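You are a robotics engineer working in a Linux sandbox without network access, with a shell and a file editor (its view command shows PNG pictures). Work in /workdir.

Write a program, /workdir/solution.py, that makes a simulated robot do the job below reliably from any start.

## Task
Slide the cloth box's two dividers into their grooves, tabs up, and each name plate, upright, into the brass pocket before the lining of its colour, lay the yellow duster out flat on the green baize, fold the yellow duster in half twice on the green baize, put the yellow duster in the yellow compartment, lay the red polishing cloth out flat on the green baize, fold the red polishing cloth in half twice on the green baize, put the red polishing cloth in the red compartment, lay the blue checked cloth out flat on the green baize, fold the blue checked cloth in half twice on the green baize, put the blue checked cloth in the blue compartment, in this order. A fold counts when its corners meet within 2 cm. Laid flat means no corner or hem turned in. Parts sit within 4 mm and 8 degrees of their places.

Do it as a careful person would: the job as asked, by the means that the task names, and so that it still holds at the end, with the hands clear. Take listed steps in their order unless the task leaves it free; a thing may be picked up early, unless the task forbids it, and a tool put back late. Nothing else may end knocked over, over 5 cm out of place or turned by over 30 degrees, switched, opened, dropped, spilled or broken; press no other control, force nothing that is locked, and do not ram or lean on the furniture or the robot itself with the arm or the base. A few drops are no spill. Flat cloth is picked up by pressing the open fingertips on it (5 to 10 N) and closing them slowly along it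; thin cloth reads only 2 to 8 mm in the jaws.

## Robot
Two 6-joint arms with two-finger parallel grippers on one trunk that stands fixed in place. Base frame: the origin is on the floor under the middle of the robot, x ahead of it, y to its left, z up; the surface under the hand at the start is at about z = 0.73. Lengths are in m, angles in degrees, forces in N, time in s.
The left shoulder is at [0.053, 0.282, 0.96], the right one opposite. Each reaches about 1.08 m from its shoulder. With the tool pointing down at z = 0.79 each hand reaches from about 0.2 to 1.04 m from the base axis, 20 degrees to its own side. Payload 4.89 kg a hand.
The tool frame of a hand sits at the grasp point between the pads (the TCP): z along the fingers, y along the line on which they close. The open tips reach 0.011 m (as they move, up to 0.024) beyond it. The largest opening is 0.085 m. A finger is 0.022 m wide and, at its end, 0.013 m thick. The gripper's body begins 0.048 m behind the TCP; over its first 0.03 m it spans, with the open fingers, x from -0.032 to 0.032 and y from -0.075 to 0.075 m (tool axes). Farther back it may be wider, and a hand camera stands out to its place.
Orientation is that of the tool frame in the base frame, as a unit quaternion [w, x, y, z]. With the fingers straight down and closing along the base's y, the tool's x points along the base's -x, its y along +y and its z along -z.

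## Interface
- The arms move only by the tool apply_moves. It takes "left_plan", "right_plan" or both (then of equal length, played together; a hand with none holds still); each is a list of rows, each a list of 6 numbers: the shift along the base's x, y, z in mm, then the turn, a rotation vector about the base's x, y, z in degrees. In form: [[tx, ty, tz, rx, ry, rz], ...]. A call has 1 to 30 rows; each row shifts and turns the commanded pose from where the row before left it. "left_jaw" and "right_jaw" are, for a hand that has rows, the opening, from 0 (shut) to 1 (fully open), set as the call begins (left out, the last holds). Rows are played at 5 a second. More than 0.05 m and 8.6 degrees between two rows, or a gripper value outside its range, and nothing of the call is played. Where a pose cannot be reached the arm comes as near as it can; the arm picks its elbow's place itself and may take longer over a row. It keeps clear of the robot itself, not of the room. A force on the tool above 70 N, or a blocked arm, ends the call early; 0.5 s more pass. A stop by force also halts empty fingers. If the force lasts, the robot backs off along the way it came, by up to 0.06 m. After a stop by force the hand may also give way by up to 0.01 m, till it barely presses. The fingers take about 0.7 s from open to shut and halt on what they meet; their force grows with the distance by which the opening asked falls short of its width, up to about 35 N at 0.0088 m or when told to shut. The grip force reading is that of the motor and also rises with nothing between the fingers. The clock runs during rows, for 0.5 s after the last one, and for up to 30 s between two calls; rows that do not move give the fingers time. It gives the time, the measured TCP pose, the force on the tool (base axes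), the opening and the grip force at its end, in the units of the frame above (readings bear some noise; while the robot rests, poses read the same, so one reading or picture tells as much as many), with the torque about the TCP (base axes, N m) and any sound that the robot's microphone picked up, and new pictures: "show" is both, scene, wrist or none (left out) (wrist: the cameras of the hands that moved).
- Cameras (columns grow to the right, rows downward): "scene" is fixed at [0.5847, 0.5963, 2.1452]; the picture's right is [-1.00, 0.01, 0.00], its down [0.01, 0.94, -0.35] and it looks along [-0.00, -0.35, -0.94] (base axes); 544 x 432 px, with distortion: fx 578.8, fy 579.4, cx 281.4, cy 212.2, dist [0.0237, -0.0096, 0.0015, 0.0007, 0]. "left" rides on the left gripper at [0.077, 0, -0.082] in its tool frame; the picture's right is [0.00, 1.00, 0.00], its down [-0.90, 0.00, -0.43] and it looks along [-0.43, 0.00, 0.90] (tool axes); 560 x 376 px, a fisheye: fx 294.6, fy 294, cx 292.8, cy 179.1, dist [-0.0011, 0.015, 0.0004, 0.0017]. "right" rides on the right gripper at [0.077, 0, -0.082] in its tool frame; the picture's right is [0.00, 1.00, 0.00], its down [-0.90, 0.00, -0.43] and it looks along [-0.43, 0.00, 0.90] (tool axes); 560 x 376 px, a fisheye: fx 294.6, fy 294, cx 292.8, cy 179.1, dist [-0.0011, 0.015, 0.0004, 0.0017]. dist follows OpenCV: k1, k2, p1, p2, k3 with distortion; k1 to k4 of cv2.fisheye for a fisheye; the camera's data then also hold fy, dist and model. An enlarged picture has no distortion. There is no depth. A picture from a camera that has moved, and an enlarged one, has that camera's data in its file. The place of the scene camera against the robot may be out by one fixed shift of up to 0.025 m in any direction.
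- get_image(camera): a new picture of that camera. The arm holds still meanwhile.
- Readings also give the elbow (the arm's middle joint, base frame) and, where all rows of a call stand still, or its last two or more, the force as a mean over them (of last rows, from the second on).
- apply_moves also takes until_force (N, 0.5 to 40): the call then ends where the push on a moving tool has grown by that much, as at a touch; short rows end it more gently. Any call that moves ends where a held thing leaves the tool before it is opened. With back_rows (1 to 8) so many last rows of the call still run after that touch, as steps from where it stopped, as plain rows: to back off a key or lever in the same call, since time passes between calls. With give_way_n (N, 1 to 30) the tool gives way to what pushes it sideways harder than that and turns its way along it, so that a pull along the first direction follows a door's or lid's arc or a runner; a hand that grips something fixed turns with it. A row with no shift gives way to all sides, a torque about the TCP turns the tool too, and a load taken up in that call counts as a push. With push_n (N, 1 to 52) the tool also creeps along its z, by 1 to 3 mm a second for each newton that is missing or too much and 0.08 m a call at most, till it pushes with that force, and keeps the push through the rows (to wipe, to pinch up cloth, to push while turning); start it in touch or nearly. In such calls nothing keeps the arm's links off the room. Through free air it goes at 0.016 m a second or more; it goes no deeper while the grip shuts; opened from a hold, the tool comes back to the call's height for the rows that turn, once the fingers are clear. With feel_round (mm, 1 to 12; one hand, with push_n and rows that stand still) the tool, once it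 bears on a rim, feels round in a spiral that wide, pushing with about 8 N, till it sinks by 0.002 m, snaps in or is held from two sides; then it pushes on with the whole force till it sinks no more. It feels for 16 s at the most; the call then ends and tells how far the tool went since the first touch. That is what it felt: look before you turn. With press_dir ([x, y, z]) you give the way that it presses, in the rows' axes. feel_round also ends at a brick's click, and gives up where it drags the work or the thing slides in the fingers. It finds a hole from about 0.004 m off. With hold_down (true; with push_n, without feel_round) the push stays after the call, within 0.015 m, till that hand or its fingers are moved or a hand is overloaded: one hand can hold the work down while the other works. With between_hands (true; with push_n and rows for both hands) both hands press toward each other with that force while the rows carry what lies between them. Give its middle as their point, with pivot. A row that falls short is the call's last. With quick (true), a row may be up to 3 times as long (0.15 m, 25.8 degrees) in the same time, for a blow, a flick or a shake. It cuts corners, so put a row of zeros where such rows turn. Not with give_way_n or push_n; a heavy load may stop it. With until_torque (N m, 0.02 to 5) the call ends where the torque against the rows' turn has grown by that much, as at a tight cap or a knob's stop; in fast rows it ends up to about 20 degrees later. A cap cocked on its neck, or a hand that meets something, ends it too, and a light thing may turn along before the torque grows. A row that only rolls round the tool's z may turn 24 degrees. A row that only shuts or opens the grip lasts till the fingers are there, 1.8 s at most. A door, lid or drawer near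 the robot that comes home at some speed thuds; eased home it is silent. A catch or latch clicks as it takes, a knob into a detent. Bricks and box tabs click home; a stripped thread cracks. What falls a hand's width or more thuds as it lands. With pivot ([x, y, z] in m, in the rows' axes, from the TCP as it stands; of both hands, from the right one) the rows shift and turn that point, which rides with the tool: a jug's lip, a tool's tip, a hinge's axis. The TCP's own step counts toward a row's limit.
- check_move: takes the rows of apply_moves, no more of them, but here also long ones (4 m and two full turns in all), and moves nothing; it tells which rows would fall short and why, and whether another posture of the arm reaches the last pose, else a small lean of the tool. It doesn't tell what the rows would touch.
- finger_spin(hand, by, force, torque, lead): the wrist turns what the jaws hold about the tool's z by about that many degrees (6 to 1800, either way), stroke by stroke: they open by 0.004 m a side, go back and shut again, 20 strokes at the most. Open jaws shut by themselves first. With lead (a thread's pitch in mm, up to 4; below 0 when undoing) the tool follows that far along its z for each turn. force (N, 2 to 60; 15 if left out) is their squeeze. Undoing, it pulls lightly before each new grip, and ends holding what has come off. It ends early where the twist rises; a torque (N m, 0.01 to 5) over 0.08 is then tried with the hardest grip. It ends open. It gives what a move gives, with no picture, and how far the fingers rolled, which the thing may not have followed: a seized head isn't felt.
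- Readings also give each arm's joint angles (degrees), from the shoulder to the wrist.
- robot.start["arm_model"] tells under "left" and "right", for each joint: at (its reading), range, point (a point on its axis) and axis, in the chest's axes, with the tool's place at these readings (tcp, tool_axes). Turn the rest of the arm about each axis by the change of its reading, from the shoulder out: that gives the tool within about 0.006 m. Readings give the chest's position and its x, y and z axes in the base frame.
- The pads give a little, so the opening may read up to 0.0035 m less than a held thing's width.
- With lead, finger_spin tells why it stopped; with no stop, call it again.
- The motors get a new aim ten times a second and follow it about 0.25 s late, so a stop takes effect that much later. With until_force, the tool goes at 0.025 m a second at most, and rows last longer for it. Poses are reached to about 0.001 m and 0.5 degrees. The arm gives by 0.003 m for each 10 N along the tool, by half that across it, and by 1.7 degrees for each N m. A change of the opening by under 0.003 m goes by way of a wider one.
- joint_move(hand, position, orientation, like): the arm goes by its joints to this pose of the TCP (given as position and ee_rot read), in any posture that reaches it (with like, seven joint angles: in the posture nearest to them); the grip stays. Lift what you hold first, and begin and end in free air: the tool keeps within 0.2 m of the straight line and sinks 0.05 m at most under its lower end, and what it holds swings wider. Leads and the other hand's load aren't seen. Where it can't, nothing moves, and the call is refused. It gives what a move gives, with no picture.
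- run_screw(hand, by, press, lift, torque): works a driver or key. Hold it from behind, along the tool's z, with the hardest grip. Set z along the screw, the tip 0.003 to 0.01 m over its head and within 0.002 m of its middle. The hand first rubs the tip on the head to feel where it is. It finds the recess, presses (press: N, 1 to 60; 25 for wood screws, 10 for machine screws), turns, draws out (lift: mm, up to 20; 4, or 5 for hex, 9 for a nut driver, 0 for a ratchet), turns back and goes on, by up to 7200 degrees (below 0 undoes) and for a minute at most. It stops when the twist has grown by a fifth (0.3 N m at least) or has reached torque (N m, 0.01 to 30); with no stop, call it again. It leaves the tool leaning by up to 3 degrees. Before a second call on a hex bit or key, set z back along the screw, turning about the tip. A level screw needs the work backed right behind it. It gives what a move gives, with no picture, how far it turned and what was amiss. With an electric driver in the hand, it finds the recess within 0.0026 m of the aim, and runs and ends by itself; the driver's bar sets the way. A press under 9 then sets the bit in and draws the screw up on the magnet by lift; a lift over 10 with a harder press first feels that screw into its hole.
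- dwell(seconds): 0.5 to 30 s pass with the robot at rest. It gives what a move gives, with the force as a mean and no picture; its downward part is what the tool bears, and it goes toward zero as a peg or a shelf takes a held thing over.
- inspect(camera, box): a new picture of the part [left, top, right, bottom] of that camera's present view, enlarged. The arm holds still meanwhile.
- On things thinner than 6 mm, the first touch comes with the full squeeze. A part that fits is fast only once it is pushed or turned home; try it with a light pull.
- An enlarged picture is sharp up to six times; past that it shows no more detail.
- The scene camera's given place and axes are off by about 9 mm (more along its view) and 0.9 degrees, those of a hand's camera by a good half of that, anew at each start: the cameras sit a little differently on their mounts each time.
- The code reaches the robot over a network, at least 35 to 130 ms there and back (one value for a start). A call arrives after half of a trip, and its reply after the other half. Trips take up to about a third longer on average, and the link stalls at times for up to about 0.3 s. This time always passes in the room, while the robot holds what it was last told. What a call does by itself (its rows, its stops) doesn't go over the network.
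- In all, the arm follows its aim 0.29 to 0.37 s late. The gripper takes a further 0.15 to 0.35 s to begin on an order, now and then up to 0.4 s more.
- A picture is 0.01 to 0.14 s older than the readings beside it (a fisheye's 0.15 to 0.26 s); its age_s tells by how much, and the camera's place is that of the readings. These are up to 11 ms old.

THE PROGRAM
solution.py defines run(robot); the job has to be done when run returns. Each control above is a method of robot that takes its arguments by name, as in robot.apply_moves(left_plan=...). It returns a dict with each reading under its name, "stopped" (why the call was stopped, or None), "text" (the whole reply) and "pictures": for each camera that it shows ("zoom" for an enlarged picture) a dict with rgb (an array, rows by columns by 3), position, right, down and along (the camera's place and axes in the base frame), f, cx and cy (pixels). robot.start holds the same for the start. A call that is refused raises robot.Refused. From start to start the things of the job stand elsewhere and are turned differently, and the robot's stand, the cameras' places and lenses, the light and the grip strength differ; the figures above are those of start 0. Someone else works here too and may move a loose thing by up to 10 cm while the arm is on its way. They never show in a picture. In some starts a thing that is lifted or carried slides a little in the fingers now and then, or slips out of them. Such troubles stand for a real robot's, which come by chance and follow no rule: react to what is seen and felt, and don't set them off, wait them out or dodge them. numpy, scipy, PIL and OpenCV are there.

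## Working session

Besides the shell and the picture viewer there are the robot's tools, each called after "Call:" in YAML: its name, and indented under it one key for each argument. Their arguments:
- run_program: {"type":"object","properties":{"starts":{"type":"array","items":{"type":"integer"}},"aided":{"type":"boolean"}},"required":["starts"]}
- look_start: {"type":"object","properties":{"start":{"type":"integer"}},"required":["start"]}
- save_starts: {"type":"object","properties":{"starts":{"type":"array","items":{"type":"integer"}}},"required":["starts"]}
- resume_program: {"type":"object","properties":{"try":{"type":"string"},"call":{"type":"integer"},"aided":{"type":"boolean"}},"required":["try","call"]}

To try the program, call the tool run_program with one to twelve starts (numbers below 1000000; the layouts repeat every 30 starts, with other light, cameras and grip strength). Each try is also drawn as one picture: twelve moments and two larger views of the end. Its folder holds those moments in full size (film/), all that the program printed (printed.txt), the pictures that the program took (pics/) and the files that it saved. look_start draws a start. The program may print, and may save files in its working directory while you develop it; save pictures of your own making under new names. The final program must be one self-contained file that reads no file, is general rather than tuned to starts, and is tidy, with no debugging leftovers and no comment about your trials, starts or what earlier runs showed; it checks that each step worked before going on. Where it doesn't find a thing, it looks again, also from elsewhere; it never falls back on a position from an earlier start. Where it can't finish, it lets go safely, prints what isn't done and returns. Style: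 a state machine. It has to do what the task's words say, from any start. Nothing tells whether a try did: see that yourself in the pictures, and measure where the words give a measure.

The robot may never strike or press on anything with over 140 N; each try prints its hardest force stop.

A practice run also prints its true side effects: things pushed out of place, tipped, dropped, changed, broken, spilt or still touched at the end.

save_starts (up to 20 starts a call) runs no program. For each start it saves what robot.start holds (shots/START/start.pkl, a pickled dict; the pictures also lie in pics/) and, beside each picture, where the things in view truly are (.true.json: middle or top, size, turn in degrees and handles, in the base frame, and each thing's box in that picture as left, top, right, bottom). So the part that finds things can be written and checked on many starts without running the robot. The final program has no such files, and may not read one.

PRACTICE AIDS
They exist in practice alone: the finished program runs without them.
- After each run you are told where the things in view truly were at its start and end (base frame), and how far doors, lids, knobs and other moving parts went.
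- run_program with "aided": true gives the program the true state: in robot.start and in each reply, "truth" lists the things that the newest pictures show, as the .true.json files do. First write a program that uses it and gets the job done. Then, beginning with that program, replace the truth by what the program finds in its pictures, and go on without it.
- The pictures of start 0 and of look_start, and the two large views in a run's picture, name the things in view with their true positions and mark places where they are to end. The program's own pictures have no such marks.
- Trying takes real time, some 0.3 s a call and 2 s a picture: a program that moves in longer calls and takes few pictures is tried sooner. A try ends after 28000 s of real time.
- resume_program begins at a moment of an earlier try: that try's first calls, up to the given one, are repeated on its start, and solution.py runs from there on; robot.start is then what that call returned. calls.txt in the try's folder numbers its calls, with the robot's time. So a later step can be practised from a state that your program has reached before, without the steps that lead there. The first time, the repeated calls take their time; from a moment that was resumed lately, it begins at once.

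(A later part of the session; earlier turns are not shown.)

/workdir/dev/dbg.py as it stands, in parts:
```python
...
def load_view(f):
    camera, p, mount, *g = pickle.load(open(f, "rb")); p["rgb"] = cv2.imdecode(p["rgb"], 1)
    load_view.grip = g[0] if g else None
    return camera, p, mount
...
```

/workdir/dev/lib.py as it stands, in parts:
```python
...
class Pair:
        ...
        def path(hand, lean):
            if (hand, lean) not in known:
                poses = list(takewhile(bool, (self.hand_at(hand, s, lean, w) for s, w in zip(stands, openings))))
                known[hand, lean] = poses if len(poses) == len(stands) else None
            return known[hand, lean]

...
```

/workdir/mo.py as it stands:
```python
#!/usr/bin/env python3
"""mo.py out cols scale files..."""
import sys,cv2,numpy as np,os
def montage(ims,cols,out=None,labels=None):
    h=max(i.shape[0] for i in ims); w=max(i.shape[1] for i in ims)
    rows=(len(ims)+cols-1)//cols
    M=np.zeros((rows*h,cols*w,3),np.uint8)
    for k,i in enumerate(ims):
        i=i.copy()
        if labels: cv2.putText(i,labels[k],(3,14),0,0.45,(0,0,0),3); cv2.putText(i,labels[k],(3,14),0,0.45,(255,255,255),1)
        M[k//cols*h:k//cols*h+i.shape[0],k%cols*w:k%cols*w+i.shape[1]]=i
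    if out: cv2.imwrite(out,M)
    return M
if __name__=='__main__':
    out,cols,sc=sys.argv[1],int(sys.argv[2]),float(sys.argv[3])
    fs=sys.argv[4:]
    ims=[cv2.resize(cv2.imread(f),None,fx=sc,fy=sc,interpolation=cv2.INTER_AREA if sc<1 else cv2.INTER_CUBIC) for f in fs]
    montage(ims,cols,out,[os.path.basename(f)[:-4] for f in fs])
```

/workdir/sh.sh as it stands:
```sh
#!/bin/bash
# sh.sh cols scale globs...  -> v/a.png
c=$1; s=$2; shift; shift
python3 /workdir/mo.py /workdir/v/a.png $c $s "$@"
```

View /workdir/v/a.png

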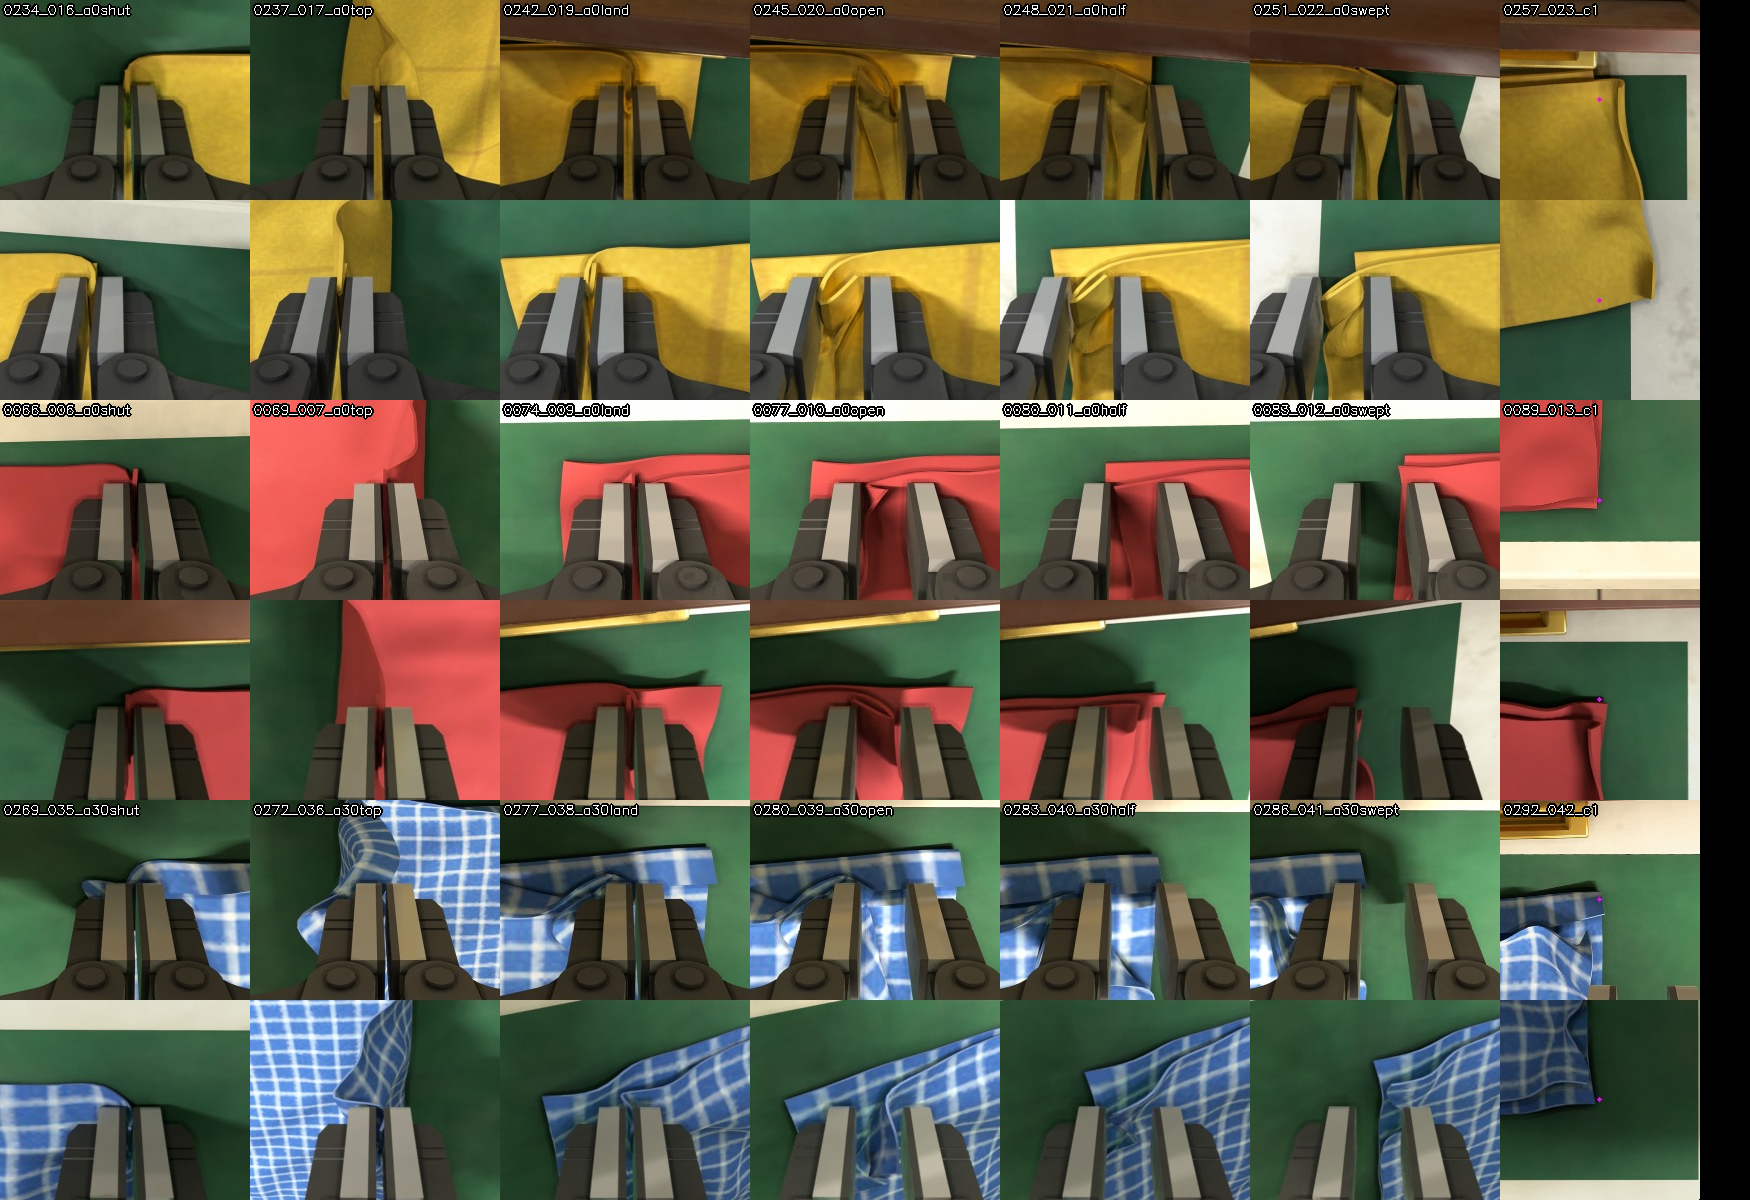

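```bash
cd /workdir; grep -h -B6 "FAILED the hem" runs/017_start6/log.txt runs/017_start0/log.txt runs/017_start3/log.txt | cut -c1-150; for s in 4 6 8; do grep -h -B2 -A1 -E "above 70|70 N|force on the tool was|overload" runs/017_start$s/log.txt | cut -c1-300; done; grep -h -B1 "did not get" runs/017_*/log.txt | grep mv | cut -c1-230
cat > dev/vz.py <<'EOF'
"""vz.py run pattern -> full-size zooms that went into dbg images matching the pattern"""
import sys,cv2,glob,os
sys.path[:0]=['/workdir/dev','/workdir']
from dbg import load_view
from mo import montage
ims=[];lab=[]
for f in sys.argv[3:]:
    d=f.split('/dbg/')[0]; n=int(os.path.basename(f)[:4])
    for k in (n-1,n):
        im=load_view(f'{d}/views/{k:04d}.pkl')[1]['rgb'][...,::-1]; h,w=im.shape[:2]
        im=im[int(h*0.12):int(h*0.75),int(w*0.25):int(w*0.75)]; s=float(sys.argv[2])
        ims.append(cv2.resize(im,(int(s),int(s)),interpolation=cv2.INTER_AREA)); lab.append(d[-2:]+os.path.basename(f)[9:-4])
montage(ims,int(sys.argv[1]),'/workdir/v/a.png',lab)
EOF
python3 dev/vz.py 8 240 runs/017_*/dbg/*_a*top.jpg
```

```text
[c81 t137 r266]   mv  L4 [0.6267 0.0677 0.7547] F[-0.6, 0.2, 9.5] w33.0 R4 [0.3948 0.0512 0.7551] F[-0.4, -0.4, 1.4] w32.9  
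[c82 t138 r268]   mv  L2 [0.6267 0.0677 0.7548] F[-1.21, 0.69, 7.48] w33.0 R2 [0.3947 0.0512 0.7549] F[-0.51, -0.87, 5.95] w33.1 {'push_n': 7} 
[c83 t140 r272]   mv  L2 [0.6272 0.0625 0.7558] F[-0.7, 1.4, 6.7] w21.8 R2 [0.3952 0.046  0.7556] F[-0.9, 0.4, 7.1] w22.1 {'push_n': 7} 
[c84 t142 r276]   mv  L2 [0.6278 0.0579 0.756 ] F[-0.2, 2.7, 7.2] w12.2 R2 [0.3956 0.0394 0.7559] F[-1.1, -2.6, 8.9] w8.7 {'push_n': 7} 
[c85 t144 r280]   mv  L2 [0.6282 0.0516 0.7559] F[-0.4, 1.0, 6.5] w0.0 R2 [0.3959 0.0358 0.756 ] F[1.5, 2.3, 4.9] w2.8 {'push_n': 7} 
[c86 t146 r284]   mv  L1 [0.6282 0.0517 0.7562] F[-0.21, 0.31, 0.75] w29.9 R1 [0.3958 0.036  0.7561] F[0.15, 0.13, 0.38] w29.6  
[c86 t146 r284] FAILED the hem was not caught by both hands
--
[c221 t316 r743]   mv  L6 [0.7454 0.1593 0.8439] F[0.4, -0.1, 0.1] w33.2 R6 [0.5097 0.1326 0.8438] F[-0.3, 0.0, -0.1] w32.8 {'quick': True} 
[c222 t318 r745]   mv  L4 [0.7474 0.1598 0.7555] F[-1.5, -0.2, 7.6] w33.2 R4 [0.5118 0.1343 0.7549] F[-0.1, 0.4, 3.9] w32.8  
[c223 t320 r748]   mv  L2 [0.7477 0.1547 0.7562] F[-1.3, 0.2, 8.2] w22.6 R2 [0.5126 0.1286 0.7557] F[-0.3, -0.8, 5.8] w22.6 {'push_n': 7} 
[c224 t322 r751]   mv  L2 [0.7486 0.1492 0.7565] F[-0.3, 0.2, 8.9] w10.5 R2 [0.5135 0.1225 0.7559] F[-1.5, -2.1, 7.4] w9.1 {'push_n': 7} 
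[c225 t324 r754]   mv  L2 [0.7492 0.1441 0.7564] F[-0.7, 2.4, 6.8] w0.2 R2 [0.5138 0.1185 0.7559] F[-0.4, 2.0, 6.2] w2.8 {'push_n': 7} 
[c226 t326 r758]   mv  L1 [0.7491 0.1441 0.7567] F[-0.05, 0.23, 0.45] w30.1 R1 [0.5138 0.1185 0.7561] F[-0.22, 0.04, 0.49] w29.5  
[c226 t326 r758] FAILED the hem was not caught by both hands
--
[c96 t163 r429]   mv  L7 [0.5888 0.2119 0.8494] F[0.6, 0.6, -0.2] w32.2 R7 [0.3595 0.1903 0.8448] F[0.1, -0.2, -1.0] w32.8 {'quick': True} 
[c97 t165 r431]   mv  L4 [0.5863 0.2107 0.7561] F[-1.8, 0.1, 7.6] w32.5 R4 [0.3571 0.1865 0.7571] F[-0.1, -0.9, 4.4] w32.8  
[c98 t166 r435]   mv  L2 [0.5861 0.2159 0.7567] F[0.1, 0.5, 5.1] w22.1 R2 [0.3563 0.1923 0.7577] F[-0.1, -0.9, 5.7] w21.7 {'push_n': 7} 
[c99 t168 r439]   mv  L2 [0.5852 0.2221 0.7573] F[-0.8, 2.4, 8.2] w9.0 R2 [0.3564 0.1979 0.7576] F[-0.5, -0.4, 6.8] w10.9 {'push_n': 7} 
[c100 t170 r445]   mv  L2 [0.5846 0.2263 0.7572] F[-0.9, 1.0, 6.5] w1.9 R2 [0.3561 0.2035 0.7577] F[0.3, -0.2, 4.8] w0.3 {'push_n': 7} 
[c101 t172 r450]   mv  L1 [0.5844 0.2263 0.7574] F[0.01, 0.1, 0.58] w30.4 R1 [0.3563 0.2035 0.7579] F[0.18, -0.2, 0.65] w30.5  
[c101 t172 r450] FAILED the hem was not caught by both hands
[c76 t141 r367]   mv  L4 [0.6134 0.2332 0.7522] F[-0.6, -0.4, -0.9] w44.2 R4 [ 0.6212 -0.0732  0.7537] F[0.2, -0.1, 5.9] w44.3  
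[c77 t142 r370]   mv  L2 [0.6135 0.2331 0.752 ] F[-1.11, 0.57, 6.17] w44.9 R2 [ 0.6213 -0.0731  0.7536] F[-0.65, -0.54, 6.5] w44.3 {'push_n': 7} 
[c78 t144 r374]   mv  L2 [0.6127 0.2331 0.7545] F[-1.2, 0.5, 0.8] w2.8 R2 [ 0.6212 -0.0735  0.7564] F[-0.1, -0.1, 1.0] w3.7 {'push_n': 7} ['stopped in row 1 (left hand): the force on the tool passed its limit at 70 N (the readings are from after the stop); the commanded pose is now the measured one'
[c79 t146 r381]   mv  L5 [0.6118 0.2236 0.9545] F[-0.4, -0.1, 1.0] w2.8 R5 [ 0.6202 -0.0631  0.9542] F[-0.3, 0.2, -0.4] w3.1  
[c71 t110 r244]   mv  L4 [0.4929 0.2528 0.7521] F[0.3, 0.0, 4.9] w44.4 R4 [ 0.404  -0.0356  0.7541] F[0.0, 0.7, 0.6] w44.3  
[c72 t111 r247]   mv  L2 [0.4931 0.2527 0.752 ] F[0.68, 0.32, 5.97] w44.6 R2 [ 0.4047 -0.0356  0.7527] F[-0.17, -0.89, 6.39] w44.8 {'push_n': 7} 
[c73 t113 r256]   mv  L2 [0.4921 0.2529 0.7551] F[-1.72, -0.81, 8.69] w2.0 R2 [ 0.4043 -0.0355  0.7557] F[2.37, -0.58, 7.2] w2.0 {'push_n': 7} ['stopped in row 2 (left hand): the force on the tool passed its limit at 70 N (the readings are from after the stop); the commanded pose is now the measured
[c74 t115 r265]   mv  L5 [0.4924 0.2451 0.9531] F[0.9, -0.6, 0.3] w2.6 R5 [ 0.4035 -0.0244  0.9578] F[-1.2, 0.6, -0.2] w2.2  
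[c59 t92 r265]   mv  L6 [ 0.4526 -0.1398  0.8609] F[0.2, 0.2, -0.2] w43.4 R6 [ 0.6831 -0.1858  0.853 ] F[0.4, 0.2, 0.0] w44.3 {'quick': True} ['left hand out of reach, approached as far as the arm can: row 6 (row 6: the arm would 
[c209 t298 r827]   mv  L5 [ 0.4931 -0.2085  0.7772] F[1.2, 0.0, -0.5] w0.3 R5 [ 0.5418 -0.418   0.7769] F[-0.7, 0.0, 0.2] w2.9  ['stopped in row 3 (left hand): the held thing left the tool; the commanded pose is now the measured o
[c149 t250 r643]   mv  L2 [ 0.4066 -0.0613  0.7644] F[-0.6, -0.1, -0.9] w11.5 R2 [ 0.6383 -0.021   0.7628] F[0.1, 0.0, 0.4] w11.6  ['left hand out of reach, approached as far as the arm can: row 2 (row 2: the arm would meet the ot
[c116 t196 r390]   mv  L29 [0.834  0.2344 1.0278] F[-3.1, 0.0, 6.2] w5.8  ['stopped in row 7 (left hand): the force on the tool passed its limit at 84 N (the readings are from after the stop); the commanded pose is now the measure
[c117 t198 r397]   mv  R7 [ 0.4775 -0.4191  0.9811] F[0.27, -0.16, -0.1] w39.6 L7 [0.7374 0.3719 0.9803] F[-0.44, 0.52, -0.1] w85.5 {'quick': True} 
[c156 t276 r607]   mv  L14 [0.6199 0.0656 0.7573] F[-1.6, 0.4, 1.9] w2.5 R14 [ 0.6189 -0.1856  0.757 ] F[-0.5, 0.3, 0.7] w0.0  ['stopped in row 14 (right hand): the held thing left the tool; the commanded pose is now the measured 
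[c88 t146 r310]   mv  L14 [0.7483 0.1676 0.7582] F[-0.2, 0.3, -0.2] w2.8 R14 [ 0.75   -0.0843  0.7565] F[0.4, -0.4, 0.6] w0.4  ['stopped in row 14 (right hand): the held thing left the tool; the commanded pose is now the measured 
[c57 t89 r176]   mv  L5 [ 0.5354 -0.0275  0.884 ] F[2.4, 0.3, -1.6] w2.5 R5 [ 0.5476 -0.1319  0.8843] F[1.8, -0.2, -2.0] w1.0  ['stopped in row 5 (right hand): the held thing left the tool; the commanded pose is now the measured o
[c166 t279 r606]   mv  L5 [0.4493 0.117  0.7758] F[0.8, -1.1, -1.6] w0.3 R5 [0.6724 0.0839 0.7734] F[2.5, -0.6, -2.5] w2.8  ['stopped in row 3 (left hand): the held thing left the tool; the commanded pose is now the measured one']
```

View /workdir/v/a.png

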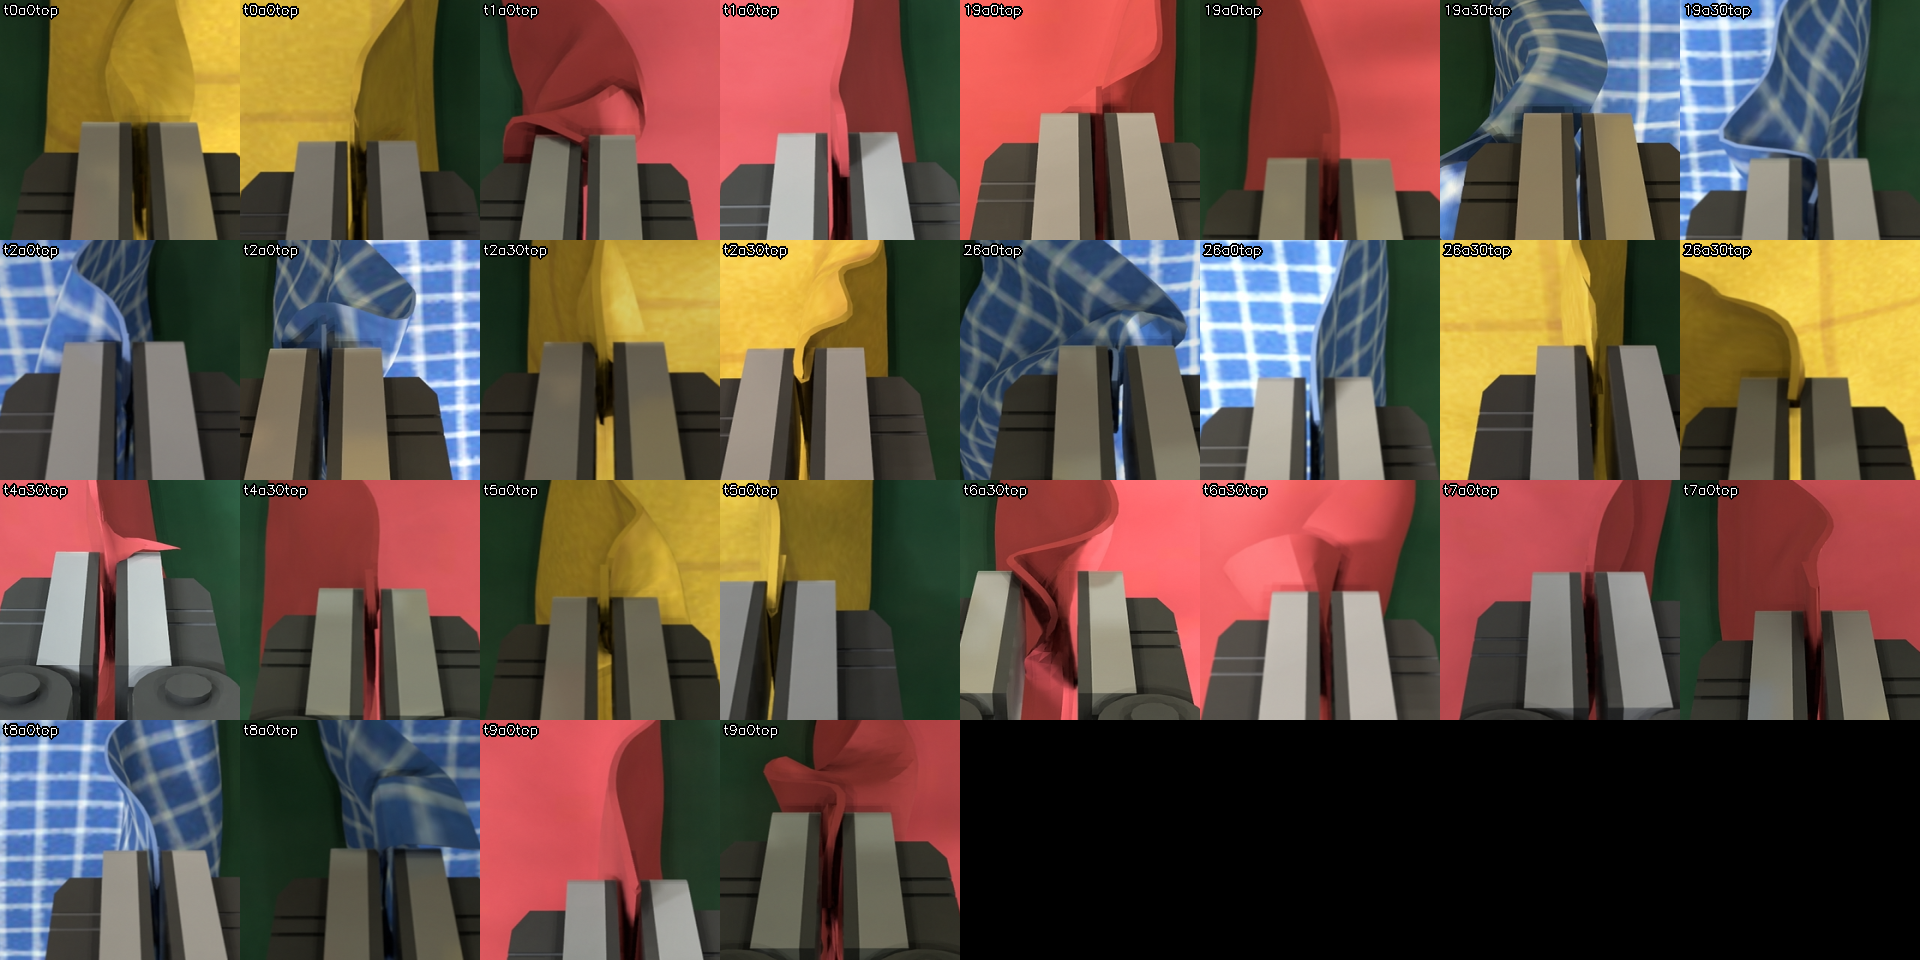

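```bash
cd /workdir; ./sh.sh 10 0.38 $(for s in 1 4 5 8 9 19; do ls runs/017_start$s/dbg/*.jpg | grep -E "_(red|blue|yellow).jpg"; done)
```

```text
(no output)
```

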